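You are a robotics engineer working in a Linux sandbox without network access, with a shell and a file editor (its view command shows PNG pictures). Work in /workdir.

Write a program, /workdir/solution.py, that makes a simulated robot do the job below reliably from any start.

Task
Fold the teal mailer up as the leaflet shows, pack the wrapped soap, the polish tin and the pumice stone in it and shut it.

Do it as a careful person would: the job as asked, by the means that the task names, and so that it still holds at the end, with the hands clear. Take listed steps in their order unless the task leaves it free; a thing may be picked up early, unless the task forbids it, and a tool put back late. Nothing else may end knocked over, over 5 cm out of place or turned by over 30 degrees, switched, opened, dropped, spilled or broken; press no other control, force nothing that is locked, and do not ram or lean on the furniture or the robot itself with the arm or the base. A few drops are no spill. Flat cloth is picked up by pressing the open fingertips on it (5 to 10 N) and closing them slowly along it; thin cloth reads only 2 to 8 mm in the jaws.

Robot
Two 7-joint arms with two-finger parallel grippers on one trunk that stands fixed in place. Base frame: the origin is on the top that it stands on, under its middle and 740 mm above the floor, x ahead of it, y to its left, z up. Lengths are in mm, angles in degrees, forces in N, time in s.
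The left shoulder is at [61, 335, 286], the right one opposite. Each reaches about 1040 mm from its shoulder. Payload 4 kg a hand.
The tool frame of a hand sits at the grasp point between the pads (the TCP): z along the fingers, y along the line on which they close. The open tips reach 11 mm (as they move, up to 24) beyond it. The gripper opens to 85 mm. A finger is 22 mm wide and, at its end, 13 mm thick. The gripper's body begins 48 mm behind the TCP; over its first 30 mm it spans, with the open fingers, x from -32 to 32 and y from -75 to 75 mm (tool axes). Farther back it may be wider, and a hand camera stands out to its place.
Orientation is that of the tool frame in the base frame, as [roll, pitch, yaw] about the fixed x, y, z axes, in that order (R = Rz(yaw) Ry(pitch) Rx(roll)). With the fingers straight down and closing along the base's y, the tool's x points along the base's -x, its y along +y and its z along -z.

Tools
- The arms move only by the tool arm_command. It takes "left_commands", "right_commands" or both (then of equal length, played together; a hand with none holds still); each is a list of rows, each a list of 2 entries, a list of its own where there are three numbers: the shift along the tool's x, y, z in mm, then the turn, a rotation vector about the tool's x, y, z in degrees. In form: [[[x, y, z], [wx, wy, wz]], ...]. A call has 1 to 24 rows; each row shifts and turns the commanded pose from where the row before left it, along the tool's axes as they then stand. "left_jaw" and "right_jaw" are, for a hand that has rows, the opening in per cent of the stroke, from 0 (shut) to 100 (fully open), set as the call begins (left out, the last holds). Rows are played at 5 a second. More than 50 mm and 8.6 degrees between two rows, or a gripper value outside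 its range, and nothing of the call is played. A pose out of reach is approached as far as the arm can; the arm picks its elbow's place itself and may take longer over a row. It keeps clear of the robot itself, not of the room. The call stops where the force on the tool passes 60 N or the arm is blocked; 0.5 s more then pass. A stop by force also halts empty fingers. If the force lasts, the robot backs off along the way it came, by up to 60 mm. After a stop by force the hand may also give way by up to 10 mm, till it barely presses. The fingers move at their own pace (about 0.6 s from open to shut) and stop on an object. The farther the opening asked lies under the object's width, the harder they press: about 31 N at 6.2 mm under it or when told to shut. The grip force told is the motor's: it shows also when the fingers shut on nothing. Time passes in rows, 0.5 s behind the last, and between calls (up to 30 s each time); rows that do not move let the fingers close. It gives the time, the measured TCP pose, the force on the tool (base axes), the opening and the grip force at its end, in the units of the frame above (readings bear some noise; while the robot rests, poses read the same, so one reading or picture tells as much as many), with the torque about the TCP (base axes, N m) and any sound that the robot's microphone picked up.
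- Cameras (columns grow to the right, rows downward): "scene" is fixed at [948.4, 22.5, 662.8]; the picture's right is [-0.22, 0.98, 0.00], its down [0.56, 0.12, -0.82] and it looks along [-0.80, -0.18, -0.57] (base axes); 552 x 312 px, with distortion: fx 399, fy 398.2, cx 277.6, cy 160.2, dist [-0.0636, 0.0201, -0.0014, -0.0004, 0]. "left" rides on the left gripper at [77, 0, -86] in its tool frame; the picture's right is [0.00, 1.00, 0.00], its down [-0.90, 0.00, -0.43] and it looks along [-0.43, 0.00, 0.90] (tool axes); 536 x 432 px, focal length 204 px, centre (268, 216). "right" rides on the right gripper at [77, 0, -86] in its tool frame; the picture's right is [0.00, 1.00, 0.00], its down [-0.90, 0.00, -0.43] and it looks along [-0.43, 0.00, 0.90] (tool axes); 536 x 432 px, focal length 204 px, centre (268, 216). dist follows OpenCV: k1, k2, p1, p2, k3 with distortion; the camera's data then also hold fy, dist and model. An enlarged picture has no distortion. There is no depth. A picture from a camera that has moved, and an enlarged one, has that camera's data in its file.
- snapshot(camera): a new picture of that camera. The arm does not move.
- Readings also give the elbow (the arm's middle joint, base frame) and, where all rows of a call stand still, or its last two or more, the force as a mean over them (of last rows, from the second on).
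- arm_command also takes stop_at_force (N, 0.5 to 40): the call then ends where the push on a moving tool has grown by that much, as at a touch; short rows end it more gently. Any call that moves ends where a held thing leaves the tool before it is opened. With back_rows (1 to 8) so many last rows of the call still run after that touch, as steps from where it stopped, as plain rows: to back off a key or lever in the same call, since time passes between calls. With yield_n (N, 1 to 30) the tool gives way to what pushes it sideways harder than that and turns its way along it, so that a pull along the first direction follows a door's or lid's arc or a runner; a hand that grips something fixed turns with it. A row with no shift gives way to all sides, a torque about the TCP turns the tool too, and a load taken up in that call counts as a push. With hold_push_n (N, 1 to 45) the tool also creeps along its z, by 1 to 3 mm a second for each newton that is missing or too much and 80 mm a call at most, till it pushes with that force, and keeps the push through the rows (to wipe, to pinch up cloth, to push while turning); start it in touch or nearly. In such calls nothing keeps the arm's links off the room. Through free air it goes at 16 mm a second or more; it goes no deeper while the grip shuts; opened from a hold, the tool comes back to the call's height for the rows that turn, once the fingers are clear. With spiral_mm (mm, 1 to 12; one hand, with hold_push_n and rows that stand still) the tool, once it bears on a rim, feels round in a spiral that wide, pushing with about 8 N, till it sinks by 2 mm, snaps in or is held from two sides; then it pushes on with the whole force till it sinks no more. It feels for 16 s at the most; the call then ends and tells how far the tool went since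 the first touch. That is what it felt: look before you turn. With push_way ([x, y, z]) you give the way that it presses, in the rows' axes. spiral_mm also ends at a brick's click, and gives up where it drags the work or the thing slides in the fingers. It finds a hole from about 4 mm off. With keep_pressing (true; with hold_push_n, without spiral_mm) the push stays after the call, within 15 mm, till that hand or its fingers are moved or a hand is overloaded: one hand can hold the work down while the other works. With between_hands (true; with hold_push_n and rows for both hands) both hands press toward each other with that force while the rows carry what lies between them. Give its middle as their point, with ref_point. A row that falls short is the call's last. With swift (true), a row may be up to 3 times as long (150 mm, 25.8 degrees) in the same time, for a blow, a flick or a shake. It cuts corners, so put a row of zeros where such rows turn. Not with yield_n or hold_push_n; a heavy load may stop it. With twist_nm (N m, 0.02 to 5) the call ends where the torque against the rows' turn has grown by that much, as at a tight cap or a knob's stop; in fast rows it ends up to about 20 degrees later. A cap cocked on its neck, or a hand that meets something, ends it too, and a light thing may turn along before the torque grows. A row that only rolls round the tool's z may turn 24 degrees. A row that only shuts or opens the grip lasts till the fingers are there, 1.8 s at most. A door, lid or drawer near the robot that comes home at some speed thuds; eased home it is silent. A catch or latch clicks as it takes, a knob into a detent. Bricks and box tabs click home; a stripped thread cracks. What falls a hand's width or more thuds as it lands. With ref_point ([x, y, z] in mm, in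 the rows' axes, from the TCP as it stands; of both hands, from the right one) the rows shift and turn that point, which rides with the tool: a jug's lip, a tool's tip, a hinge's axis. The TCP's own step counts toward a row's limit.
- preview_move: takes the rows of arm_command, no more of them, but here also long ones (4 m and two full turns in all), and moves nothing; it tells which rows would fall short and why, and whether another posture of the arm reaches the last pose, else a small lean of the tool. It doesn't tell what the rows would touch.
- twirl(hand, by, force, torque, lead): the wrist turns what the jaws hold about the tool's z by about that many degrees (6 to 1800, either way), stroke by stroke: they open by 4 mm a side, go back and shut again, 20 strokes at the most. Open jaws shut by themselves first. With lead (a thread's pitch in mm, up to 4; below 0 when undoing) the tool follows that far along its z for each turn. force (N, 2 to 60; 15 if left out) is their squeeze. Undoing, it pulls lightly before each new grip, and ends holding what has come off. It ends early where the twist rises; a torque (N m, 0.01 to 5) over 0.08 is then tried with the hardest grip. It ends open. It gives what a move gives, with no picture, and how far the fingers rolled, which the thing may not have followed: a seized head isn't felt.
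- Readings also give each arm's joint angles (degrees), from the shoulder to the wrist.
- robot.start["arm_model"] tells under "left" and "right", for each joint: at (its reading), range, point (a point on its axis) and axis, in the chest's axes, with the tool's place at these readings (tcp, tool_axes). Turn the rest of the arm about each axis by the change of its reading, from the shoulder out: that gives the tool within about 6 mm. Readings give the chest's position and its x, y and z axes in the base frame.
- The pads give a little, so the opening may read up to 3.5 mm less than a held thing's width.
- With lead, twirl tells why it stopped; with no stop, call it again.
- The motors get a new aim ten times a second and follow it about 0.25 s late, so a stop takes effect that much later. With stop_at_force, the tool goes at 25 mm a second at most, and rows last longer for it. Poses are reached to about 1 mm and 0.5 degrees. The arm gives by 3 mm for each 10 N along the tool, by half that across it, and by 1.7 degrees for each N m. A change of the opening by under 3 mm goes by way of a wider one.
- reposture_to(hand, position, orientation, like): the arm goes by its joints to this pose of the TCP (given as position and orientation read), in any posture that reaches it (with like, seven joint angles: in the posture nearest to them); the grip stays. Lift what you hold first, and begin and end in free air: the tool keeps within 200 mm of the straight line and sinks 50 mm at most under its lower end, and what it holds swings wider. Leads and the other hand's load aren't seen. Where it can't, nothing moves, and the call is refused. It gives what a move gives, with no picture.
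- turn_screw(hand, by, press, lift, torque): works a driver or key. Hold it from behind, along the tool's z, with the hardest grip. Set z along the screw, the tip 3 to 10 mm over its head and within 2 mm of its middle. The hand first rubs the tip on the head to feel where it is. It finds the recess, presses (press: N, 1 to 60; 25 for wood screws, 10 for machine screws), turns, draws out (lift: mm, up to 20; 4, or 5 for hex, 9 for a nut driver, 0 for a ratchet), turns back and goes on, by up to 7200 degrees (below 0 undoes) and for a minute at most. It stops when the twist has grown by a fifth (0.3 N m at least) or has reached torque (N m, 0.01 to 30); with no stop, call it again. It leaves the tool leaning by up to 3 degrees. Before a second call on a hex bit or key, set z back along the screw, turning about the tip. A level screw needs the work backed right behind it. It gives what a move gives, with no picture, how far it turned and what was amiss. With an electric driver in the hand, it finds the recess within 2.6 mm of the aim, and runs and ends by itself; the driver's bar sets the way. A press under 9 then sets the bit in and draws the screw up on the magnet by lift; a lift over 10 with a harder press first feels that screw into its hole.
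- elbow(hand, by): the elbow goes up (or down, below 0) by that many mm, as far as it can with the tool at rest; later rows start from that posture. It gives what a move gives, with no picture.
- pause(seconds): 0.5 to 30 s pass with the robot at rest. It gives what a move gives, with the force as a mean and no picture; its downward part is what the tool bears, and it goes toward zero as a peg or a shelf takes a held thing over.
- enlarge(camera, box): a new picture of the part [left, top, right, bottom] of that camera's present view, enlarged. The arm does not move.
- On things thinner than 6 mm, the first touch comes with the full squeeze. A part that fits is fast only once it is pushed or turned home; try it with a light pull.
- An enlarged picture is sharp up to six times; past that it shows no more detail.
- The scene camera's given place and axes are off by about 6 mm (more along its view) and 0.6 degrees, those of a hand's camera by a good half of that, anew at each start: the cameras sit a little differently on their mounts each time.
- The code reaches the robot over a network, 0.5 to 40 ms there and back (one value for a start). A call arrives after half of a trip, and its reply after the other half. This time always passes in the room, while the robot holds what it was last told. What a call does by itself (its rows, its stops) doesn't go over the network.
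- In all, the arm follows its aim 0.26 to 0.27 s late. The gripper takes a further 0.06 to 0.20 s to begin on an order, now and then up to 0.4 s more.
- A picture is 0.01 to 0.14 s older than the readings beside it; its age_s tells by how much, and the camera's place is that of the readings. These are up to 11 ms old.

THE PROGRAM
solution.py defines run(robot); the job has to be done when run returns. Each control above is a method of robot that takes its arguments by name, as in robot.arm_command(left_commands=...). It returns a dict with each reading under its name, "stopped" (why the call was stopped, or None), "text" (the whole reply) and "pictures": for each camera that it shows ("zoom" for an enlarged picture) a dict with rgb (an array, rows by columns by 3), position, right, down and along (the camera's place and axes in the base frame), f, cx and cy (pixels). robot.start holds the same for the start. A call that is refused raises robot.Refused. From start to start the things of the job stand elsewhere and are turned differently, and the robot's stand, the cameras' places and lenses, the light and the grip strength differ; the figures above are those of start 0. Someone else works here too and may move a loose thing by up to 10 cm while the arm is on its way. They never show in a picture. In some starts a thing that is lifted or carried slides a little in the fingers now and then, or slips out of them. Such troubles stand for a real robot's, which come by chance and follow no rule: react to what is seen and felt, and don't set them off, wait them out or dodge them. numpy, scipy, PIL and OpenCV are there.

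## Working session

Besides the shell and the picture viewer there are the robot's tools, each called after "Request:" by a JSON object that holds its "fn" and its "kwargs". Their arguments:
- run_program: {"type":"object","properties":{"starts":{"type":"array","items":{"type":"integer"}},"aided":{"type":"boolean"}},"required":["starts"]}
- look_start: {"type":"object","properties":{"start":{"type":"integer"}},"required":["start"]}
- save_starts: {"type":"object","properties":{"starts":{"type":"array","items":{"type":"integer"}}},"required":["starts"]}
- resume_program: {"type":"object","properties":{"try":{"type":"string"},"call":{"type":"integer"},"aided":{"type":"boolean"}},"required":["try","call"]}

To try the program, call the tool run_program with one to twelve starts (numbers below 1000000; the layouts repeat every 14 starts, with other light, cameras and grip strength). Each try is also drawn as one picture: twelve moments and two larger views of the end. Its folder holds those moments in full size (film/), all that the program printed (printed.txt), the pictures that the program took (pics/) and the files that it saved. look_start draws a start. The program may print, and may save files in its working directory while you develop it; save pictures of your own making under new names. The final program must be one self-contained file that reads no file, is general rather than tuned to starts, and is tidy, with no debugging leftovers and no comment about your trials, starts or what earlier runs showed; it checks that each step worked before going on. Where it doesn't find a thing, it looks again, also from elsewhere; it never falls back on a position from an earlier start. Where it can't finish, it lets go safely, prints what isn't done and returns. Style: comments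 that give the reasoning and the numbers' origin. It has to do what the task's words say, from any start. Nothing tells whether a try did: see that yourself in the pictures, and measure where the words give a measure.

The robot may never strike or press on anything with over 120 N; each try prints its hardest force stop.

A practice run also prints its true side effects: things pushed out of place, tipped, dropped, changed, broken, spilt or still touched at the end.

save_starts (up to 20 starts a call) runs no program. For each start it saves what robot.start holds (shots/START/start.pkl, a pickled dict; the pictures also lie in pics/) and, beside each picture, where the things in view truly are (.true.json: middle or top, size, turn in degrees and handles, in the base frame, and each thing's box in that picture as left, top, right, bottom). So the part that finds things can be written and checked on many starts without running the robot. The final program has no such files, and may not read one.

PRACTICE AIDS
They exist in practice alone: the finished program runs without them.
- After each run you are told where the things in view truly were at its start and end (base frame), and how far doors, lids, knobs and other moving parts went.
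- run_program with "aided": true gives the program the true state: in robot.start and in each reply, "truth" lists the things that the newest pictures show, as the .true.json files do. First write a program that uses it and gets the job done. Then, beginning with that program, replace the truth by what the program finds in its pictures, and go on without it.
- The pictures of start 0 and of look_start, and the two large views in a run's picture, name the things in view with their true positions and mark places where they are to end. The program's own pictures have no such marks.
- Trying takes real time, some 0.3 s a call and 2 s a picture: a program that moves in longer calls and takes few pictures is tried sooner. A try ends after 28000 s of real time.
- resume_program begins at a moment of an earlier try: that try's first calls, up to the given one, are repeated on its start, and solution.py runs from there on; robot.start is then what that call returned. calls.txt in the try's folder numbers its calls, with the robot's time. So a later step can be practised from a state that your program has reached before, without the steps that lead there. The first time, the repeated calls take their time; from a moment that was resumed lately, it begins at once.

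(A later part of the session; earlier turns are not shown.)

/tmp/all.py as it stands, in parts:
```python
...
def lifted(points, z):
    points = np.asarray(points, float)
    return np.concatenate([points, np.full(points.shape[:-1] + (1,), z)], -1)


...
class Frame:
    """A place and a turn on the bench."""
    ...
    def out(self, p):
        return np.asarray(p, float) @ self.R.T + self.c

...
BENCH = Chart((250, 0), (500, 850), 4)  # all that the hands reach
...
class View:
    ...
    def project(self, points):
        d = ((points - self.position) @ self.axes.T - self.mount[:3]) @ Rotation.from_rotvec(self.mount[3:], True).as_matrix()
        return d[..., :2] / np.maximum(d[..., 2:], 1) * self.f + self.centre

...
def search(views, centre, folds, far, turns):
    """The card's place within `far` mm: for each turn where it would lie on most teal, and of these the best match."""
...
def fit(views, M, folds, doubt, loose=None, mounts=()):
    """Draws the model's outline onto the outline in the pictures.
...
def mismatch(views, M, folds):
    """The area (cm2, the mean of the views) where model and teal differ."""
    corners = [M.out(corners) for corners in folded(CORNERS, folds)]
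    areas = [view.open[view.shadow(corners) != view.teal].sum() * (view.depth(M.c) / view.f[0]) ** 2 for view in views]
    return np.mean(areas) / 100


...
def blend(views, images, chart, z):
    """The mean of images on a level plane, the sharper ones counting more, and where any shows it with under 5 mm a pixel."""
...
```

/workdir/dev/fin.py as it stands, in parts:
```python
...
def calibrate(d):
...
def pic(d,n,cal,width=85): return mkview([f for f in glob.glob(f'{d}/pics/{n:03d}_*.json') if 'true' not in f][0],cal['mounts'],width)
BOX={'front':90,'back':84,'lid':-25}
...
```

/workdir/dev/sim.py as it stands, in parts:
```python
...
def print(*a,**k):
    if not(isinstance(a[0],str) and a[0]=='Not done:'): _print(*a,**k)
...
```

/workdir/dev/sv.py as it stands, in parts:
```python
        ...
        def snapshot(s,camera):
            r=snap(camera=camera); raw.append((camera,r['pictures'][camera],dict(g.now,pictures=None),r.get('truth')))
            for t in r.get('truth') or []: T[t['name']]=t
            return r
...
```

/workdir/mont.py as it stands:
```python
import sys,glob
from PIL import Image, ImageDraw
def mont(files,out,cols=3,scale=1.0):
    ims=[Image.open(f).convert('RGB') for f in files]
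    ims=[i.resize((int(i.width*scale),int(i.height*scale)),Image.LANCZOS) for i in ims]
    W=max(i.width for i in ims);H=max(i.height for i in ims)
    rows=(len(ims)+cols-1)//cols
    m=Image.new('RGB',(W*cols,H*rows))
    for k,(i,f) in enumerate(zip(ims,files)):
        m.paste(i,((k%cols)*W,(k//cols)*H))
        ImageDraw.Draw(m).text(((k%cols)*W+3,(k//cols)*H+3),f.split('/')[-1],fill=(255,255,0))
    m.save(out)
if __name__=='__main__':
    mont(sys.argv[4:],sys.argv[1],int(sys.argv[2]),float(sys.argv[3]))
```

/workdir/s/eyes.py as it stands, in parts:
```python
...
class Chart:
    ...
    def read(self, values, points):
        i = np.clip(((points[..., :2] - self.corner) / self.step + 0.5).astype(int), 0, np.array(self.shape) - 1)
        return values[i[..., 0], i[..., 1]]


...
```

```bash
cd /workdir && for r in 129 128; do ls runs/093_start$r/pics | grep png | sort -n | tail -64 | tr '\n' ' '; echo; echo; done; P=runs/093_start129/pics; python3 mont.py /tmp/a.png 4 0.7 $(ls $P | grep png | sort -n | tail -20 | sed "s#^#$P/#")
```

```text
722_zoom.png 736_right.png 737_zoom.png 740_right.png 741_zoom.png 759_left.png 763_left.png 768_left.png 777_right.png 782_right.png 788_right.png 789_scene.png 801_left.png 806_left.png 811_left.png 822_right.png 826_right.png 831_right.png 832_scene.png 843_right.png 844_zoom.png 847_right.png 848_zoom.png 877_right.png 878_zoom.png 881_right.png 882_zoom.png 897_right.png 898_zoom.png 904_right.png 905_zoom.png 911_right.png 912_zoom.png 917_right.png 918_zoom.png 928_left.png 929_zoom.png 937_left.png 938_zoom.png 946_right.png 947_zoom.png 960_left.png 961_zoom.png 972_right.png 973_zoom.png 981_right.png 982_zoom.png 991_right.png 992_zoom.png 1000_right.png 1001_zoom.png 1017_right.png 1018_zoom.png 1030_left.png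 1031_zoom.png 1041_left.png 1042_zoom.png 1056_left.png 1062_left.png 1069_left.png 1082_right.png 1089_right.png 1095_right.png 1096_scene.png 

1267_right.png 1268_zoom.png 1276_right.png 1277_zoom.png 1284_left.png 1285_zoom.png 1300_right.png 1301_zoom.png 1311_left.png 1312_zoom.png 1328_left.png 1329_zoom.png 1341_left.png 1352_left.png 1359_left.png 1370_right.png 1378_right.png 1384_right.png 1385_scene.png 1398_left.png 1399_zoom.png 1418_left.png 1424_left.png 1436_left.png 1448_right.png 1455_right.png 1461_right.png 1462_scene.png 1478_left.png 1479_zoom.png 1493_left.png 1499_left.png 1513_left.png 1525_right.png 1532_right.png 1538_right.png 1539_scene.png 1553_left.png 1554_zoom.png 1569_left.png 1574_left.png 1586_left.png 1596_right.png 1603_right.png 1611_right.png 1612_scene.png 1627_left.png 1628_zoom.png 1644_left.png 1649_left.png 1663_left.png 1675_right.png 1682_right.png 1689_right.png 1690_scene.png 1704_left.png 1705_zoom.png 1721_left.png 1727_left.png 1740_left.png 1753_right.png 1761_right.png 1765_right.png 1766_scene.png 
```

View /tmp/a.png

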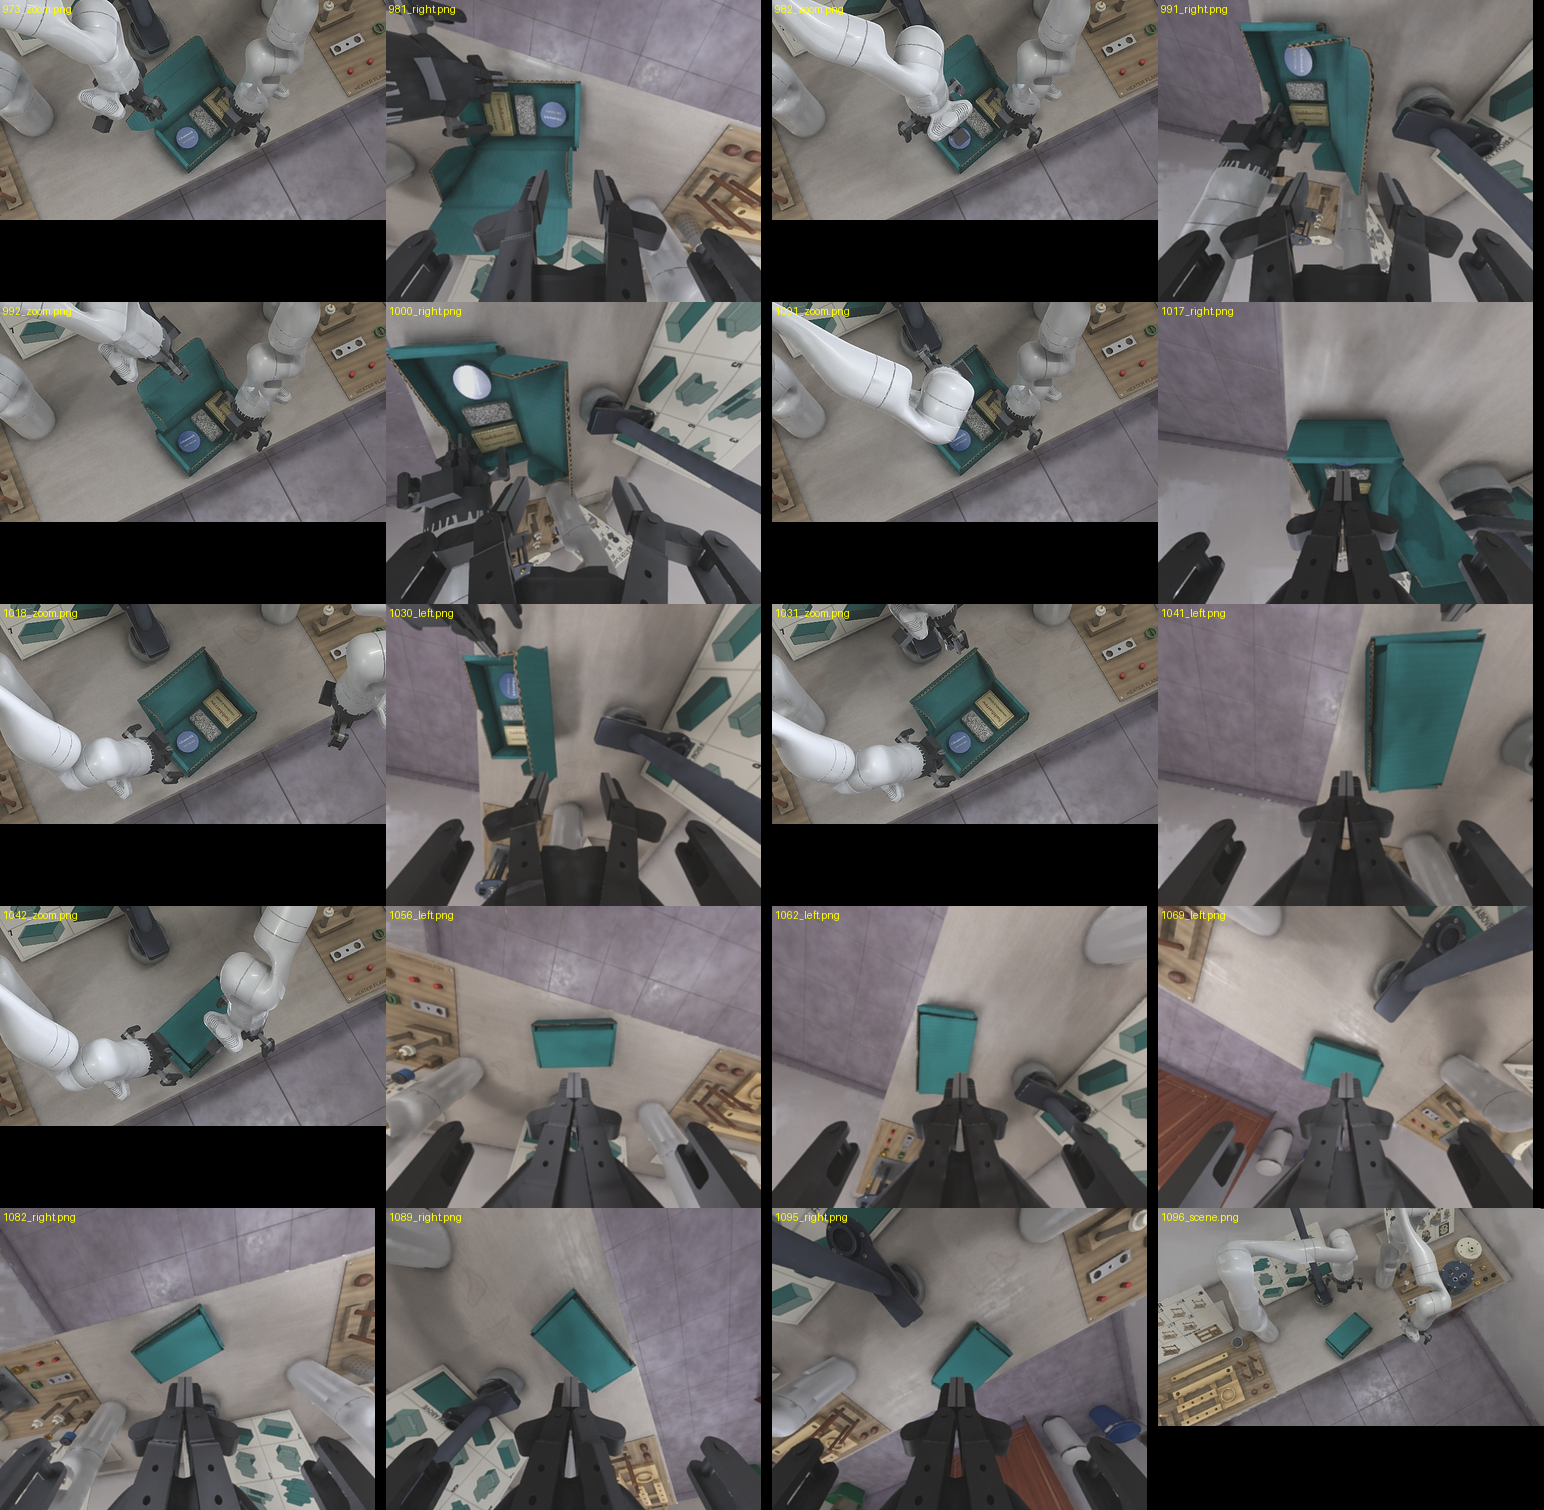

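```bash
cd /workdir && P=runs/093_start128/pics; python3 mont.py /tmp/a.png 4 0.7 $(for n in 1276_right 1277_zoom 1284_left 1285_zoom 1300_right 1301_zoom 1311_left 1312_zoom 1328_left 1329_zoom 1341_left 1352_left 1359_left 1370_right 1398_left 1399_zoom; do echo $P/$n.png; done); grep -n "def bear" -A16 s/rig.py; grep -n "def ease" -A32 s/handle.py;  grep -n "def prepare" -A50 s/handle.py; tail -n 22 runs/092_start116/log.txt | cut -c1-220
```

```text
159:    def bear(self, hand, force):
160-        """Lowers or lifts a hand till it bears down with that force; the arm gives 0.3 mm a newton. Gives its way."""
161-        way = 0 * Z
162-        for _ in range(8):
163-            missing = force - self.force(hand)[2]
164-            if abs(missing) < 3:
165-                return way
166-            step = -Z * np.clip(missing, -30, 30) * 0.28
167-            self.shift(hand, step)
168-            way = way + step
169-        if force > 5 and self.force(hand)[2] < force / 2:
170-            raise Failed("there is nothing to bear on")
171-        return way
172-
173-    def reaches(self, hand, path):
174-        """Asks the robot whether its arm can follow a path from where it is."""
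175-        poses = between(self.aim[hand], path, 1000, 100)
53:    def ease(self, hand, frames, mm, deg=3, **how):
54-        """Follows frames that fold card. A crease takes under 5 N, so that a greater push means a jam."""
55-        if not self.follow(hand, frames, mm, deg, stop_at_force=22, **how):
56-            raise Failed("the card jams")
57-
58-    def sides(self):
59-        return [s for s in (1, -1) if ("inner", s) in self.locked]
60-
61-    def let_go(self, *hands):
62-        for hand in hands:
63-            grip, self.grips[hand] = self.grips[hand], None
64-            if grip and grip.thickness:
65-                self.rig.bear(hand, 0)
66-                self.rig.jaws(hand, 44, 2)
67-                self.rig.shift(hand, -60 * self.rig.aim[hand][1][:, 2], mm=20)
68-                if "front" not in self.locked:
69-                    self.folds["front"] = 82
70-            elif grip:
71-                self.rig.shift(hand, 45 * Z, mm=15)
72-            if grip:
73-                self.rig.trail[hand] = []
74-
75-    def approach(self, hand, poses, width=None):
76-        """Takes a hand to the first of some poses, with the other one out of their way unless it holds the mailer."""
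77-        if self.grips[other(hand)]:
78-            return self.travel(hand, poses, width)
79-        known = self.dead_ends
80-        for clear, *how in (self.make_way, other(hand), poses), (self.make_way, other(hand), poses, 330), (self.back_out, hand):
81-            self.dead_ends = list(known)
82-            with contextlib.suppress(NoWay):
83-                clear(*how)
84-            with contextlib.suppress(NoWay):
85-                return self.travel(hand, poses, width)
185:    def prepare(self, works, holds=(), force=15, **how):
186-        """Plans a step, clears its place, brings the mailer there and holds it. Gives the working hand and its choice."""
187-        shunned = []
188-        for turn in range(16):
189-            plan = self.choose(works, holds, reluctance=0.1 * turn, shunned=shunned, **how)
190-            hand, holder = plan.hand, other(plan.hand)
191-            clouds = [plan.moving] + [option.cloud for option in (plan.work, plan.hold) if option]
192-            used = [plan.place.out(points) for points in clouds]
193-            wish = (hand, plan.work.grip) if plan.work.grip else (holder, holds and plan.hold.grip)
194-            leg = None if plan.place is self.M else self.route(plan.place, wish)
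195-            if leg:
196-                used += list(spread(np.vstack([leg.places[1:], plan.place.row]), lowest(card(self.folds))))
197-            margins = dict(zip(OBSTACLES, self.margins(np.vstack(used))))
198-            blocking = min(THINGS, key=margins.get)
199-            with contextlib.suppress(NoWay):
200-                if not leg and plan.place is not self.M:
201-                    shunned.append(plan.place)
202-                elif margins[blocking] < -2:
203-                    if not (self.set_aside(blocking, np.vstack(used)) or "spared" not in how and self.uncover(blocking)):
204-                        shunned.append(plan.place)
205-                elif leg:
206-                    self.bring(leg)
207-                elif self.take_up(plan, force):
208-                    return hand, plan.work.choice
209-        raise Failed("the mailer does not come to rest at a good place")
210-
211-    # ---- the goods
212-    def holds(self, point):
213-        return len(self.sides()) == 2 and all(abs(self.M.inv(point)[:2]) < (95, 55))
214-
215-    def note(self, name, frame):
216-        """What lies in the mailer is noted in its frame, and goes along with it."""
217-        self.packed.pop(name, None)
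218-        if frame and self.holds(frame.c):
219-            self.packed[name] = Frame(*self.M.inv(frame.c)[:2], frame.yaw - self.M.yaw)
220-        super().note(name, None if name in self.packed else frame)
221-
222-    def where(self, name):
223-        lying = self.packed.get(name)
224-        return Frame(*self.M.out(lying.c)[:2], self.M.yaw + lying.yaw) if lying else self.things[name]
225-
226-    def picks(self, name, lean):
227-        """The way to take a thing with the hand at that lean, and the turns of its frame that look the same."""
228-        length, width, _ = THINGS[name]
229-        on = shifted(grasp(lean, width), 7 * Z * (name in self.packed)), width + (12 if name in self.packed else 17), {}
230-        turns = table([0], [0], range(0, 360, 180 if length > width else 30))
231-        return Option([moved(on, 95 * Z), on], abs(lean[0]) / 70 + abs(lean[1]) / 15), turns
232-
233-    def cramped(self, option, place):
234-        """The cost of how near a hand comes to the card on its way down to a thing. A touch on the lid tips the mailer over."""
235-        (above, *rest), boxes = option.poses(Frame(*place)), hull(option.frames[1][1])
761 985s settle (lF[2,4,31]) R[-31,150,249] F[0,0,0] w50.0 dM=[1, 0],-1.3    
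762 elbow right [70, 24, -17, 83, 7, 73, -41] 
   look#764 [258.7  51.   45.6] dM=[0, 0],-0.6 share 0.91 l=-22/-20 rlw=100/96 llw=99/97 tf=53/51 0.2s
765 995s ease (lF[2,3,30]) R[-30,53,175] F[0,0,2] w50.0 dM=[0, 0],-0.6 tf=76 l=14   
766 1000s ease (lF[2,4,30]) R[-30,-14,77] F[1,-1,4] w51.8 dM=[0, 0],-0.6 tf=113 l=74   
767 1002s ease (lF[2,2,29]) R[-29,-38,64] F[-1,0,3] w62.4 dM=[0, 0],-0.6 l=88 tf=92   
768 1003s bear (lF[2,2,29]) R[-29,-38,62] F[1,1,3] w62.4 dM=[0, 0],-0.6 l=89 tf=90   
769 1004s bear (lF[2,3,30]) R[-29,-38,60] F[2,-1,3] w62.4 dM=[0, 0],-0.6 l=91 tf=88   
770 1004s bear (lF[2,2,30]) R[-29,-39,60] F[1,-1,7] w62.4 dM=[0, 0],-0.6    
771 1005s shut (lF[2,3,29]) R[-30,-38,87] F[0,0,0] w61.9 dM=[0, 0],-0.6    
772 1008s shut (lF[1,2,30]) R[-30,-88,44] F[0,0,0] w0.0 dM=[0, 0],-0.6    
773 1010s shut (lF[1,2,30]) R[-30,-72,44] F[1,-3,0] w0.0 dM=[0, 0],-0.6    
774 1012s shut (lF[2,3,30]) R[-29,-88,139] F[0,0,0] w0.0 dM=[0, 0],-0.6 bw=91   
775 1014s let_go L[107,2,93] F[-1,0,1] w0.2 dM=[0, 0],-0.6    
   look#777 [258.9  50.   45.5] dM=[1, 1],-0.5 share 0.92 l=93/91 rlw=100/96 llw=99/97 tf=86/88 0.2s
780 1016s travel L[323,72,247] F[1,1,-1] w0.2 dM=[1, 1],-0.5    
781 1017s settle L[319,74,245] F[-1,1,0] w0.2 dM=[1, 1],-0.5    
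782 elbow left [19, 11, 24, 102, -5, 68, -54] 
783 elbow right [40, 21, -14, 111, 6, 49, -11] 
786 1022s travel R[-315,-485,240] F[-1,0,0] w0.0 dM=[1, 1],-0.5    
787 1024s settle R[-317,-483,246] F[0,1,-1] w0.0 dM=[1, 1],-0.5    
788 elbow right [-18, 11, 15, 102, -3, 68, 64] 
```

View /tmp/a.png

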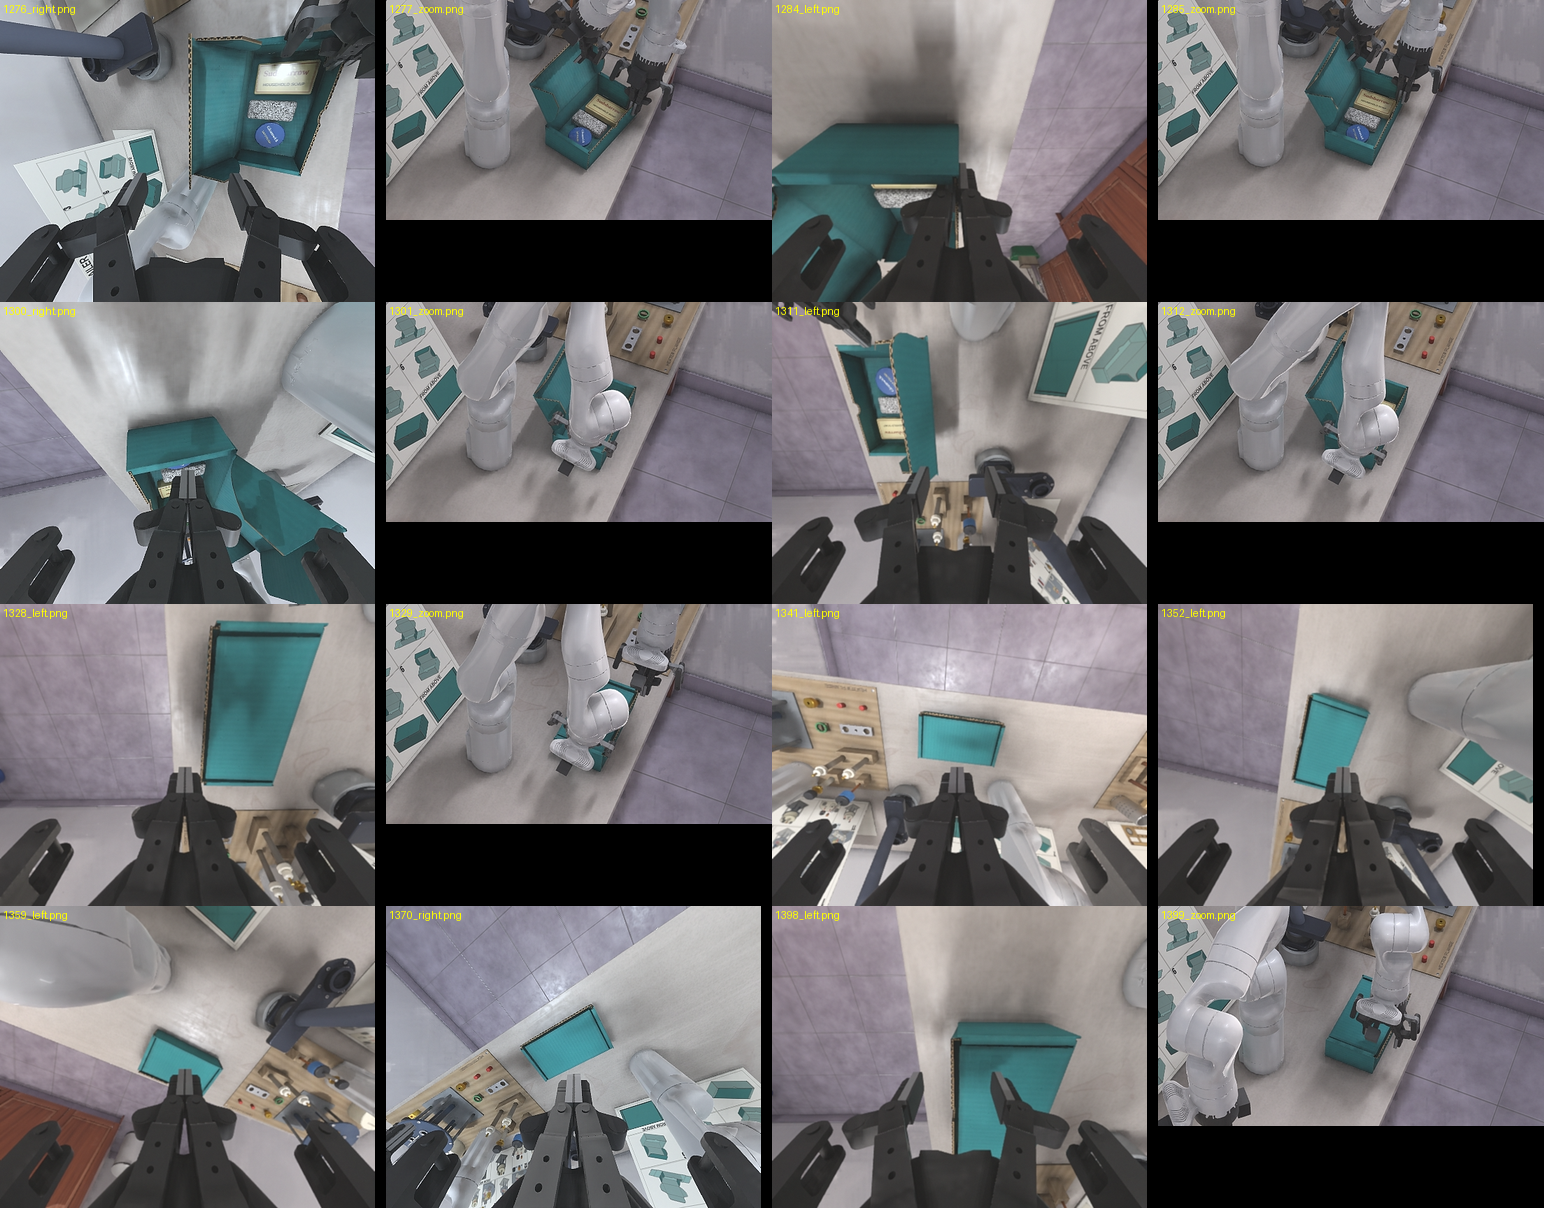

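```bash
cd /workdir && cat > solution.py <<'E'
import numpy as np
from scipy.spatial.transform import Rotation as Ro
def show(tag, r, robot):
    t = robot.snapshot(camera="scene").get("truth", []) + robot.snapshot(camera="left").get("truth", [])
    d = {}
    for x in t:
        if "mailer" in str(x.get("name")): d[x["name"].replace("teal mailer ", "")] = x
    print(tag, np.round(r["left_position"]), np.round(r["left_ft_force"], 1), r.get("sound"), {k: [v.get(q) for q in v if "turn" in q or q in ("at", "angle")][:2] for k, v in d.items() if any(w in k for w in ("lid", "tuck", "back wall", "front wall"))})
def run(robot):
    r = robot.pause(seconds=0.5)
    print([x for x in robot.snapshot(camera="scene").get("truth", []) if "lid" in str(x)][:1])
    show("start", r, robot)
    R = Ro.from_euler("xyz", r["left_orientation"], degrees=True).as_matrix()
    def dz(d, n=1):
        return robot.arm_command(left_commands=[[list(R.T @ (0, 0, d / n)), [0, 0, 0]]] * n)
    for i in range(6):
        r = dz(-2); show(f"down{i}", r, robot)
        if "click" in r["text"]: print("click")
        if r["left_ft_force"][2] > 20: break
    r = dz(36, 3); show("up", r, robot)
    r = robot.pause(seconds=10); show("later", r, robot)
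E
cat > /tmp/cal.py <<'E'
exec(open('/workdir/dev/fin.py').read())
for s in A: calibrate(f'/workdir/runs/093_start{s}'); print(s, flush=True)
E
(OMP_NUM_THREADS=1 python3 /tmp/cal.py 128 129 125 130 131 126 127 122 120 121 123 124 > /tmp/cal.out 2>&1 &) ; sed -n 140,185p s/eyes.py
```

```text
        step = np.zeros(len(x))
        for _ in range(5):
            weight = 1 / noise ** 2 / (1 + ((miss[good] + slopes[good] @ step) / (reach / 2.5)) ** 2)
            weighted = slopes[good].T * weight
            step = np.linalg.solve(weighted @ slopes[good] + np.diag(sigma ** -2),
                                   (first - x) / sigma ** 2 - weighted @ miss[good])
        x += step
    return *take(x), float((abs(miss[good]) < noise).sum() / (len(miss) + 10))


def mismatch(views, M, folds):
    """The area (cm2, the mean of the views) where model and teal differ."""
    corners = [M.out(corners) for corners in folded(CORNERS, folds)]
    areas = [view.open[view.shadow(corners) != view.teal].sum() * (view.depth(M.c) / view.f[0]) ** 2 for view in views]
    return np.mean(areas) / 100


def likeliest(views, M, folds, states, reluctance=0):
    """The folds with that one of some changes which explains the teal best; a large change has to explain more."""
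    def cost(state):
        change = sum(abs(angle - folds.get(name, 0)) for name, angle in state.items())
        return mismatch(views, M, {**folds, **state}) + change / 100 + reluctance * bool(state)
    return {**folds, **min(states, key=cost)}


def round_blank(view, M):
    """The pixels that show the bench just beside the flat blank."""
    beside = ndimage.distance_transform_edt(view.shadow(shape_of(M, {})[1]) == 0) * view.depth(M.c) / view.f[0]
    return (beside > 10) & (beside < 50) & (view.vote < 0)


def bench_tint(views, M):
    """The colour that one camera gives the bench: the commonest one round the flat blank."""
    colours = np.vstack([view.tint[round_blank(view, M)] for view in views])
    tint = np.median(colours, 0)
    for _ in range(3):
        tint = np.median(colours[size(colours - tint) < 0.08], 0)
    return tint


def blend(views, images, chart, z):
    """The mean of images on a level plane, the sharper ones counting more, and where any shows it with under 5 mm a pixel."""
    total, count, points = 0, 0, lifted(chart.xy, z)
    for view, image in zip(views, images):
        pixels, sharpness = view.project(points), view.position[2] * view.f[0] / ((points - view.position) ** 2).sum(2)
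        weight = (sample(view.open, pixels) > 0.99) * sharpness ** 2
```

Request:
{"fn": "resume_program", "kwargs": {"try": "093_start129", "call": 977, "aided": true}}

```text
start 129: the program ran to its end; ended at 1205 s after 28 calls; force stops 5, the hardest at 69 N; side effects: heat flange was pushed out of place; heat cover was pushed out of place; picture: runs/094_start129/film.png
truly, at the start (base frame, mm): teal mailer middle [266.0, -64.0, 2.0], turned 79.0 degrees; wrapped soap middle [292.0, 239.0, 9.0], turned -12.0 degrees; teal mailer inside top [263.0, -63.0, 3.0], turned 79.0 degrees; polish tin middle [206.0, 323.0, 9.0], turned -16.0 degrees; pumice stone middle [157.0, 201.0, 9.0], turned 19.0 degrees; teal mailer right front ear middle [375.0, 42.0, 2.0], turned to -0.0 degrees (shut 90.0, open 0.0); teal mailer front wall middle [352.0, -81.0, 2.0], turned to -0.0 degrees (shut 90.0, open 0.0); teal mailer right outer wall middle [292.0, 67.0, 2.0], turned to 0.0 degrees (shut 90.0, open 0.0); teal mailer right wall top middle [299.0, 100.0, 2.0], turned to 0.0 degrees (shut 90.0, open 0.0); teal mailer right inner wall middle [306.0, 133.0, 2.0], turned to 0.0 degrees (shut 90.0, open 0.0); teal mailer right back ear middle [207.0, 75.0, 2.0], turned to 0.0 degrees (shut 90.0, open 0.0); teal mailer back wall middle [181.0, -47.0, 2.0], turned to -0.0 degrees (shut 90.0, open 0.0); teal mailer left front ear middle [326.0, -203.0, 2.0], turned to -0.0 degrees (shut 90.0, open 0.0); terminal cap middle [295.0, 395.0, 13.0], turned 90.0 degrees; terminal cap middle [295.0, 450.0, 13.0], turned 90.0 degrees; teal mailer left outer wall middle [240.0, -196.0, 2.0], turned to -0.0 degrees (shut 90.0, open 0.0)
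truly, at the end (base frame, mm): teal mailer middle [260.0, -78.0, 2.0], turned 79.0 degrees; wrapped soap middle [290.0, 239.0, 9.0], turned 3.0 degrees; teal mailer inside top [256.0, -77.0, 3.0], turned 79.0 degrees; polish tin middle [201.0, 312.0, 9.0], turned -26.0 degrees; pumice stone middle [148.0, 225.0, 9.0], turned 5.0 degrees; teal mailer right outer wall middle [285.0, 54.0, 2.0], turned to 0.0 degrees (shut 90.0, open 0.0); teal mailer right back ear middle [199.0, 61.0, 2.0], turned to 0.0 degrees (shut 90.0, open 0.0); teal mailer back wall middle [174.0, -61.0, 2.0], turned to -0.0 degrees (shut 90.0, open 0.0); teal mailer right wall top middle [291.0, 87.0, 2.0], turned to -0.0 degrees (shut 90.0, open 0.0); teal mailer right front ear middle [367.0, 29.0, 2.0], turned to 1.1 degrees (shut 90.0, open 0.0); teal mailer front wall middle [345.0, -94.0, 2.0], turned to 0.1 degrees (shut 90.0, open 0.0); teal mailer right inner wall middle [297.0, 120.0, 2.0], turned to -0.0 degrees (shut 90.0, open 0.0); teal mailer right lid wing middle [111.0, 67.0, 2.0], turned to 0.4 degrees (shut 90.0, open 0.0); teal mailer lid middle [90.0, -46.0, 2.0], turned to 0.0 degrees (shut 90.0, open 0.0); teal mailer left outer wall middle [235.0, -209.0, 2.0], turned to 0.1 degrees (shut 90.0, open 0.0); teal mailer left back ear middle [152.0, -184.0, 2.0], turned to 0.0 degrees (shut 90.0, open 0.0)
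truly, parts that move: teal mailer right front ear turns from 90 (shut) to 0 (open) degrees: -0 at the start, -0 to 1.9 on the way, 1.1 at the end; teal mailer front wall turns from 90 (shut) to 0 (open) degrees: -0 at the start, -0.6 to 0.8 on the way, 0.1 at the end; teal mailer right outer wall turns from 90 (shut) to 0 (open) degrees: 0 at the start, 0 to 0.4 on the way, 0 at the end; teal mailer right wall top turns from 90 (shut) to 0 (open) degrees: 0 at the start, 0 to 0 on the way, -0 at the end; teal mailer right inner wall turns from 90 (shut) to 0 (open) degrees: 0 at the start, 0 to 0 on the way, -0 at the end; teal mailer right back ear turns from 90 (shut) to 0 (open) degrees: 0 at the start, 0 to 0.3 on the way, 0 at the end; teal mailer back wall turns from 90 (shut) to 0 (open) degrees: -0 at the start, -0 to 0.2 on the way, -0 at the end; teal mailer left front ear turns from 90 (shut) to 0 (open) degrees: -0 at the start, -0 to -0 on the way, 0 at the end
[{'name': 'teal mailer right lid wing', 'centre': [111.0, 67.0, 2.0], 'handles': [[104.0, 90.0, 2.0]], 'moves': 'turns', 'axis': [0.98, -0.19, 0.0], 'pivot': [109.0, 44.0, 2.0], 'now': 0.4, 'shut_open': [90.0, 0.0]}]
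start [136.  23. 217.] [ 0.5  0.4 -0.8] None {'back wall': [], 'front wall': [], 'right lid wing': [], 'lid': []}
down0 [136.  23. 216.] [ 0.9  0.1 -1.1] None {'back wall': [], 'front wall': [], 'right lid wing': [], 'lid': []}
down1 [136.  23. 214.] [ 0.2 -0.6  0.3] None {'back wall': [], 'front wall': [], 'right lid wing': [], 'lid': []}
down2 [136.  23. 211.] [ 0.3 -1.1 -0.2] None {'back wall': [], 'front wall': [], 'right lid wing': [], 'lid': []}
down3 [136.  23. 210.] [ 0.2  0.2 -0.3] None {'back wall': [], 'front wall': [], 'right lid wing': [], 'lid': []}
down4 [136.  23. 208.] [-0.4 -0.2  0.2] None {'back wall': [], 'front wall': [], 'right lid wing': [], 'lid': []}
down5 [136.  23. 206.] [ 0.1 -0.3 -0.3] None {'back wall': [], 'front wall': [], 'right lid wing': [], 'lid': []}
up [136.  23. 230.] [0.  0.2 0.6] None {'back wall': [], 'front wall': [], 'right lid wing': [], 'lid': []}
later [136.  24. 230.] [ 0.  -0.5 -0.2] None {'back wall': [], 'front wall': [], 'right lid wing': [], 'lid': []}
```

```bash
cd /workdir && cp backup/solution_093.py solution.py; cat /tmp/cal.out | tr '\n' ' '; for d in runs/092_start* runs/090_start* runs/089_start*; do [ -f $d/log.txt ] || continue; n=$(grep -n " shut (" $d/log.txt | head -1 | cut -d: -f1); [ -z "$n" ] && continue; echo "== $d"; sed -n "$((n-5)),$((n+7))p" $d/log.txt | grep -E " (ease|bear|shut) |look#" | tail -9 | sed -E 's/\([lr]F\[[^)]*\)//; s/dM=\[[^]]*\],[-0-9.]*//; s/^ *[0-9]+ [0-9]+s //; s/w[0-9.]+ //; s/ +/ /g; s/rlw=[^ ]* |llw=[^ ]* //g' | cut -c1-90 | tr '\n' '|' | cut -c1-520; echo; done | head -44; for s in 120 121 122 123 124 125 126 127 128 129 130 131; do echo -n "$s: "; awk '{printf "%s %s;", $2, substr($4,1,4)}' runs/093_start$s/calls.txt | python3 -c "
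import sys
c=[x.split() for x in sys.stdin.read().split(';') if x]
t=[float(x[0]) for x in c]
idx=[i for i in range(1,len(c)-8) if c[i][1]=='arm_' and c[i-1][1]=='enla' and all(c[i+k][1]=='arm_' for k in range(8)) and 4.5<t[i+1]-t[i]<6.5]
i=idx[-1] if idx else None
print(i,[round(t[i+k]-t[i+k-1],1) for k in range(12) if c[i+k][1]=='arm_'] if i else '')
"; done
```

```text
128 129 125 130 131 126 127 122 120 121 123 124 == runs/092_start109
bear R[-30,-39,63] F[0,-1,2] l=88 tf=91 |bear R[-30,-39,60] F[-1,-1,5] l=91 tf=88 |bear R[-30,-39,60] F[-1,0,5] |bear R[-30,-39,60] F[-3,-1,9] |shut R[-29,-38,86] F[1,0,0] |shut R[-30,-87,48] F[0,0,-1] |shut R[-29,-71,47] F[-1,-1,0] |shut R[-30,-86,140] F[0,1,0] bw=91 | look#749 [244.9 -47.2 59.7] share 0.95 l=93/91 tf=86/88 0.1s|

== runs/092_start116
ease R[-29,-38,64] F[-1,0,3] l=88 tf=92 |bear R[-29,-38,62] F[1,1,3] l=89 tf=90 |bear R[-29,-38,60] F[2,-1,3] l=91 tf=88 |bear R[-29,-39,60] F[1,-1,7] |shut R[-30,-38,87] F[0,0,0] |shut R[-30,-88,44] F[0,0,0] |shut R[-30,-72,44] F[1,-3,0] |shut R[-29,-88,139] F[0,0,0] bw=91 | look#777 [258.9 50. 45.5] share 0.92 l=93/91 tf=86/88 0.2s|

== runs/090_start87
bear R[-28,-39,64] F[0,-1,3] l=87 tf=92 |bear R[-28,-39,62] F[2,-1,3] l=89 tf=91 |bear R[-28,-40,60] F[1,0,3] l=91 tf=88 |bear R[-28,-39,60] F[1,0,8] |shut R[-30,-38,87] F[0,1,0] |shut R[-29,-89,48] F[1,1,-1] |shut R[-29,-73,47] F[1,0,0] |shut R[-28,-89,143] F[0,-1,-1] bw=91 | look#897 [220.7 -4.1 59.7] share 0.00 l=92/91 tf=86/88 0.3s|

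120: 742 [6.9, 5.3, 1.9, 0.8, 0.7, 0.8, 0.7, 0.8, 0.9, 2.9, 1.9, 2.4]
121: 734 [7.0, 5.3, 1.9, 0.8, 0.7, 0.8, 0.7, 0.8, 1.1, 2.9, 1.8, 2.4]
122: 871 [6.9, 5.6, 2.0, 0.8, 0.7, 0.8, 0.8, 0.7, 1.0, 3.0, 1.7, 2.4]
123: 743 [7.1, 5.3, 1.9, 0.8, 0.7, 0.8, 0.7, 0.8, 0.9, 3.0, 1.7, 2.4]
124: 728 [7.0, 5.3, 1.9, 0.8, 0.7, 0.8, 0.7, 1.0, 2.9, 1.8, 2.3, 1.2]
125: 1195 [7.0, 5.3, 1.9, 0.8, 0.7, 0.8, 0.7, 0.7, 1.7, 3.0, 1.7, 2.4]
126: 966 [6.9, 5.5, 2.1, 0.8, 0.7, 0.8, 0.7, 0.8, 0.9, 3.0, 1.7, 2.4]
127: 824 [6.9, 5.3, 1.9, 0.8, 0.7, 0.7, 0.8, 0.9, 2.9, 1.9, 2.1, 1.1]
128: 1249 [7.0, 5.6, 1.9, 0.8, 0.7, 0.8, 0.7, 0.8, 0.8, 1.1, 2.9, 1.8]
129: 974 [7.0, 5.3, 1.9, 0.8, 1.7, 3.0, 1.7, 2.4, 1.2, 1.1]
130: 734 [7.1, 5.2, 2.0, 0.7, 0.8, 0.7, 0.7, 0.7, 1.8, 2.9, 1.7, 2.4]
131: 932 [6.8, 5.6, 2.0, 0.8, 0.7, 0.9, 0.9, 3.0, 1.8, 2.5, 1.1]
```

```bash
cd /workdir && cat > /tmp/fs.py <<'E'
exec(open('/workdir/dev/fin.py').read())
import time
SHUT={**BOX,'back':89,'lid':92,'tuck':86,('wing',1):96,('wing',-1):96}
for s,first,trip,M0 in((128,(1328,1329),(1341,1352,1359,1370,1378,1384,1385),None),(129,(1041,1042),(1056,1062,1069,1082,1089,1095,1096),Frame(256,25,108-180))):
    d=f'/workdir/runs/093_start{s}'; cal=calibrate(d)
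    vs=[pic(d,n,cal,0) for n in trip]; v0=[pic(d,n,cal,0) for n in first]
    teal=ndimage.uniform_filter(blend(vs,[v.teal for v in vs],BENCH,30)[0],30); teal[BENCH.xy[...,0]<120]=0
    c=lifted(BENCH.xy.reshape(-1,2)[teal.argmax()],0)
    for yaws in (range(0,180,8),range(180,360,8)):
        M=search(vs,c,SHUT,48,yaws); M,f,sh=fit(vs,M,SHUT,8)
        print(s,M.row.round(1),round(sh,2),'mis',round(mismatch(vs,M,SHUT),1))
        for st in ((89,92,86),(84,85,91),(88,77,95)):
            F={**SHUT,**dict(zip(('back','lid','tuck'),st))}
            for nm,v in(('trip',vs),('first',v0)):
                M2,f2,sh=fit(v,M,F,4,{'lid':4,'tuck':4})
                print('   ',st,nm,'mis',round(mismatch(v,M,F),1),'->',M2.row.round(0),round(f2['lid']+f2['back']),round(f2['tuck']),round(sh,2),round(mismatch(v,M2,f2),1))
E
OMP_NUM_THREADS=1 timeout 100 python3 /tmp/fs.py
```

```text
128 [[ 243.6 -165.    89.2]] 0.82 mis 118.3
    (89, 92, 86) trip mis 118.3 -> [[ 244. -165.   89.]] 182 87 0.83 118.8
    (89, 92, 86) first mis 191.7 -> [[ 244. -165.   90.]] 182 86 0.43 191.0
    (84, 85, 91) trip mis 124.8 -> [[ 242. -165.   89.]] 171 91 0.77 125.9
    (84, 85, 91) first mis 206.2 -> [[ 249. -166.   89.]] 169 91 0.4 205.1
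    (88, 77, 95) trip mis 122.6 -> [[ 243. -165.   89.]] 171 96 0.84 121.0
    (88, 77, 95) first mis 196.4 -> [[ 245. -166.   90.]] 168 95 0.43 195.7
128 [[ 240.9 -165.   269.4]] 0.86 mis 119.3
    (89, 92, 86) trip mis 119.3 -> [[ 241. -165.  269.]] 182 87 0.85 119.4
    (89, 92, 86) first mis 189.4 -> [[ 232. -165.  269.]] 181 86 0.41 205.3
    (84, 85, 91) trip mis 123.9 -> [[ 234. -165.  269.]] 169 91 0.77 127.0
    (84, 85, 91) first mis 200.4 -> [[ 232. -165.  269.]] 169 91 0.43 215.1
    (88, 77, 95) trip mis 122.6 -> [[ 240. -165.  270.]] 179 95 0.83 120.9
    (88, 77, 95) first mis 221.5 -> [[ 232. -165.  269.]] 167 95 0.37 232.9
129 [[251.8  23.9 107.6]] 0.85 mis 85.1
    (89, 92, 86) trip mis 85.1 -> [[252.  24. 108.]] 180 81 0.85 88.0
    (89, 92, 86) first mis 107.0 -> [[252.  24. 108.]] 178 81 0.64 106.8
    (84, 85, 91) trip mis 91.0 -> [[255.  25. 108.]] 170 91 0.85 91.1
    (84, 85, 91) first mis 122.0 -> [[256.  26. 108.]] 169 91 0.65 111.8
    (88, 77, 95) trip mis 87.8 -> [[252.  24. 108.]] 170 94 0.89 86.9
    (88, 77, 95) first mis 111.3 -> [[254.  24. 108.]] 168 95 0.66 102.9
129 [[250.9  23.6 287.6]] 0.83 mis 85.7
    (89, 92, 86) trip mis 85.7 -> [[251.  24. 288.]] 172 86 0.81 86.2
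    (89, 92, 86) first mis 106.7 -> [[256.  25. 288.]] 181 86 0.52 115.9
    (84, 85, 91) trip mis 91.3 -> [[245.  21. 288.]] 172 91 0.67 96.8
    (84, 85, 91) first mis 116.2 -> [[256.  25. 288.]] 167 91 0.63 114.7
    (88, 77, 95) trip mis 89.1 -> [[250.  23. 288.]] 168 89 0.79 88.5
    (88, 77, 95) first mis 136.2 -> [[256.  25. 288.]] 170 95 0.6 114.9
```

```bash
cd /workdir && grep -n "def spot" -A62 s/handle.py; grep -n "^THINGS" -A3 s/*.py; sed -n 296,332p s/steps.py; cat > /tmp/so.py <<'E'
exec(open('/workdir/dev/fin.py').read())
d='/workdir/runs/093_start129'; cal=calibrate(d); M=Frame(256,25,108)
ims=[]
F={**BOX,('wing',1):96,('wing',-1):96,'tuck':52}
for n in (1031,1018,1030):
    v=pic(d,n,cal,50); M2,_,sh=fit([v],M,F,4,{'lid':4}); print(n,M2.row.round(1),sh)
    us,vv=np.meshgrid(np.arange(-110,110,.4),np.arange(70,-70,-.4))
    P=M2.out(np.dstack([us,vv,us*0+21])); im=np.uint8(cv2.remap(v.rgb,np.float32(v.project(P)),None,1))[...,::-1].copy()
    for u in(-87,-79,0,79,87): cv2.line(im,(int((u+110)/.4),0),(int((u+110)/.4),349),(0,0,255),1)
    cv2.line(im,(0,int(118/.4)),(549,int(118/.4)),(0,0,255),1); ims.append(im)
cv2.imwrite('/tmp/a.png',np.hstack(ims))
E
OMP_NUM_THREADS=1 python3 /tmp/so.py
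```

```text
254:    def spot(self, name, views, centre, far, height=0):
255-        """Looks for a thing within `far` mm of a point."""
256-        boxed = far < 40 and self.holds(centre)
257-        for view in views * boxed:  # only what shows through the opening counts
258-            view.open *= view.shadow([self.M.out(table((-93, 93), (-52, 52), [62]))])
259-        looks = [likeness(view, name, self.tints, boxed) for view in views]
260-        allowed = self.near & (size(BENCH.xy - centre[:2]) < far)
261-        frame, score = find(views, looks, name, Chart(centre, far + 64, 4), allowed, height + 3 * boxed, boxed and self.M)
262-        if score > SURE:
263-            self.note(name, frame)
264-        return score > SURE
265-
266-    def pick(self, name, hand, lean):
267-        """Takes up a thing. False if it has been moved so far that this has to be planned anew."""
268-        rig, (length, width, _), option = self.rig, THINGS[name], self.picks(name, lean)[0]
269-        aimed = self.best_picks(name)[lean][1][HANDS.index(hand)]
270-        self.let_go(*HANDS)
271-        self.approach(hand, option.poses(aimed), option.frames[0][1])
272-        far = 30 if name in self.packed else 140
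273-        for height in (35, 22, 22, 22):  # down to just over the thing, aiming anew from each picture
274-            views = [self.snap(hand), self.zoom(aimed.c, 150)]  # glare may blind the hand's camera
275-            if not any(self.spot(name, some, aimed.c, far) for some in (views, views[1:])) and self.sought != name:
276-                self.seek(name)
277-                return False
278-            seen = self.where(name)
279-            seen = Frame(*seen.c[:2], aimed.yaw + (length > width) * wrap(2 * (seen.yaw - aimed.yaw)) / 2)
280-            off, aimed, pose = aimed.off(seen.row)[0], seen, option.poses(seen)[1]
281-            if off > 40 or off > 4 and not rig.reaches(hand, [pose]):
282-                return False
283-            rig.move({hand: [shifted(pose, Z * height)]}, 20)
284-            if height < 35 and off < 12:
285-                break
286-        self.sought = None
287-        if not rig.move({hand: [pose]}, 5, stop_at_force=10):
288-            raise Failed(f"the fingers came down on something at the {name}")
289-        rig.jaws(hand, 0, 4)
290-        if not self.carries(name, hand):
291-            rig.jaws(hand, option.frames[1][1])
292-            raise Failed(f"the fingers missed the {name}")
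293-        self.note(name, None)
294-        rig.loaded, self.load = hand, (name, aimed, option)
295-        rig.shift(hand, 40 * Z, mm=12)
296-        self.check_load(name)
297-        return True
298-
299-    def carries(self, name, hand):
300-        return -7 < self.rig.width(hand) - THINGS[name][1] < 5
301-
302-    def slid(self, name, view, lean):
303-        """How far a held thing is from where it was to be gripped. At least one of its ends shows against the teal under it."""
304-        (p, R), (q, Q) = self.rig.pose(self.rig.loaded), grasp(lean, THINGS[name][1])
305-        lying, found = R @ Q.T, []
306-        for way, height in ((1, 2), (-1, 18)):  # the camera sees the near end's lower edge and the far end's upper one
307-            line = p + (np.outer(way * np.arange(90), U) + height * Z - q) @ lying.T
308-            teal = sample(view.vote, view.project(line)[None])[0] > 0
309-            found += [way * (teal.argmax() - THINGS[name][0] / 2)] * bool(teal.any())
310-        off = min(found, key=abs, default=0)
311-        if abs(off) > 20:
312-            raise Failed(f"the {name} has slid in the fingers")
313-        return off * lying[:, 0]
314-
315-    def check_load(self, name):
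316-        if not self.carries(name, self.rig.loaded):
s/eyes.py:217:THINGS = {"wrapped soap": (88, 50, 9), "polish tin": (54, 54, 14), "pumice stone": (80, 36, 10)}
s/eyes.py-218-SURE = 0.35  # the least score for a find: a thing in plain view gets 0.5 to 0.8, bare bench about 0
s/eyes.py-219-
s/eyes.py-220-
        rig.bear(hand, 0)
        rig.jaws(hand, 44)
        self.follow(hand, [down(80, 44)], 20)
        check((90, 81, 99), (52, 37, 70), (51, 52, 45), (70, 65, 70), (39, 12, 12))
        if self.folds[outer] < 80 or not ("click" in rig.heard or stood):
            raise Failed("the side wall's tabs did not catch")
        # The ears are caught now. The lid's weight keeps the back wall at the far end of its play.
        caught = {outer: 90, top: 81, inner: 99, ("front ear", s): 90, ("back ear", s): 90, "front": 90, "back": 84}
        self.folds.update(caught)
        self.locked |= set(caught)

    def lay_in(self, name, s):
        """The goods lie side by side across the floor. The hand can't get near a side wall, so it sets them down farther in."""
        width = THINGS[name][1]

        def frames(c, off=0):
            u = s * (51 - width / 2) if s else 2
            lowered = Frame(u, 5 - off, c.turn).pose(shifted(grasp(c.lean, width), Z * (6 if s else 17))), width + 8, {}
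            return [moved(lowered, (85 if s else 70) * Z), lowered]

        def freed(cost):
            """A thing that only a hand with a steep lean can take, or none, is first brought into the open."""
            return cost > 1.5 + turn / 2 and (self.set_aside(name, self.M.out(card(self.folds))) or self.uncover(name))

        for turn in range(10):
            picks, before = self.best_picks(name), self.M
            works = options(frames, lambda c: np.minimum(picks[c.lean][0], 6) + abs(c.lean[0]) / 50,
                            lean=LEANS[:3], turn=(90, -90))
            with contextlib.suppress(NoWay):
                if freed(min(picks[lean][0].min() for lean in LEANS[:3])):
                    continue
                hand, c = self.prepare(works, give=2, exposed=[name])
                cost = picks[c.lean][0][HANDS.index(hand)]
                if self.M is not before or freed(cost):
                    continue
                if cost < np.inf and self.pick(name, hand, c.lean):
                    break
1031 [[261.1  24.9 105.6]] 0.7962382445141066
1018 [[260.9  24.7 105.5]] 0.7608695652173914
1030 [[256.   25.2 105.2]] 0.9053254437869822
```

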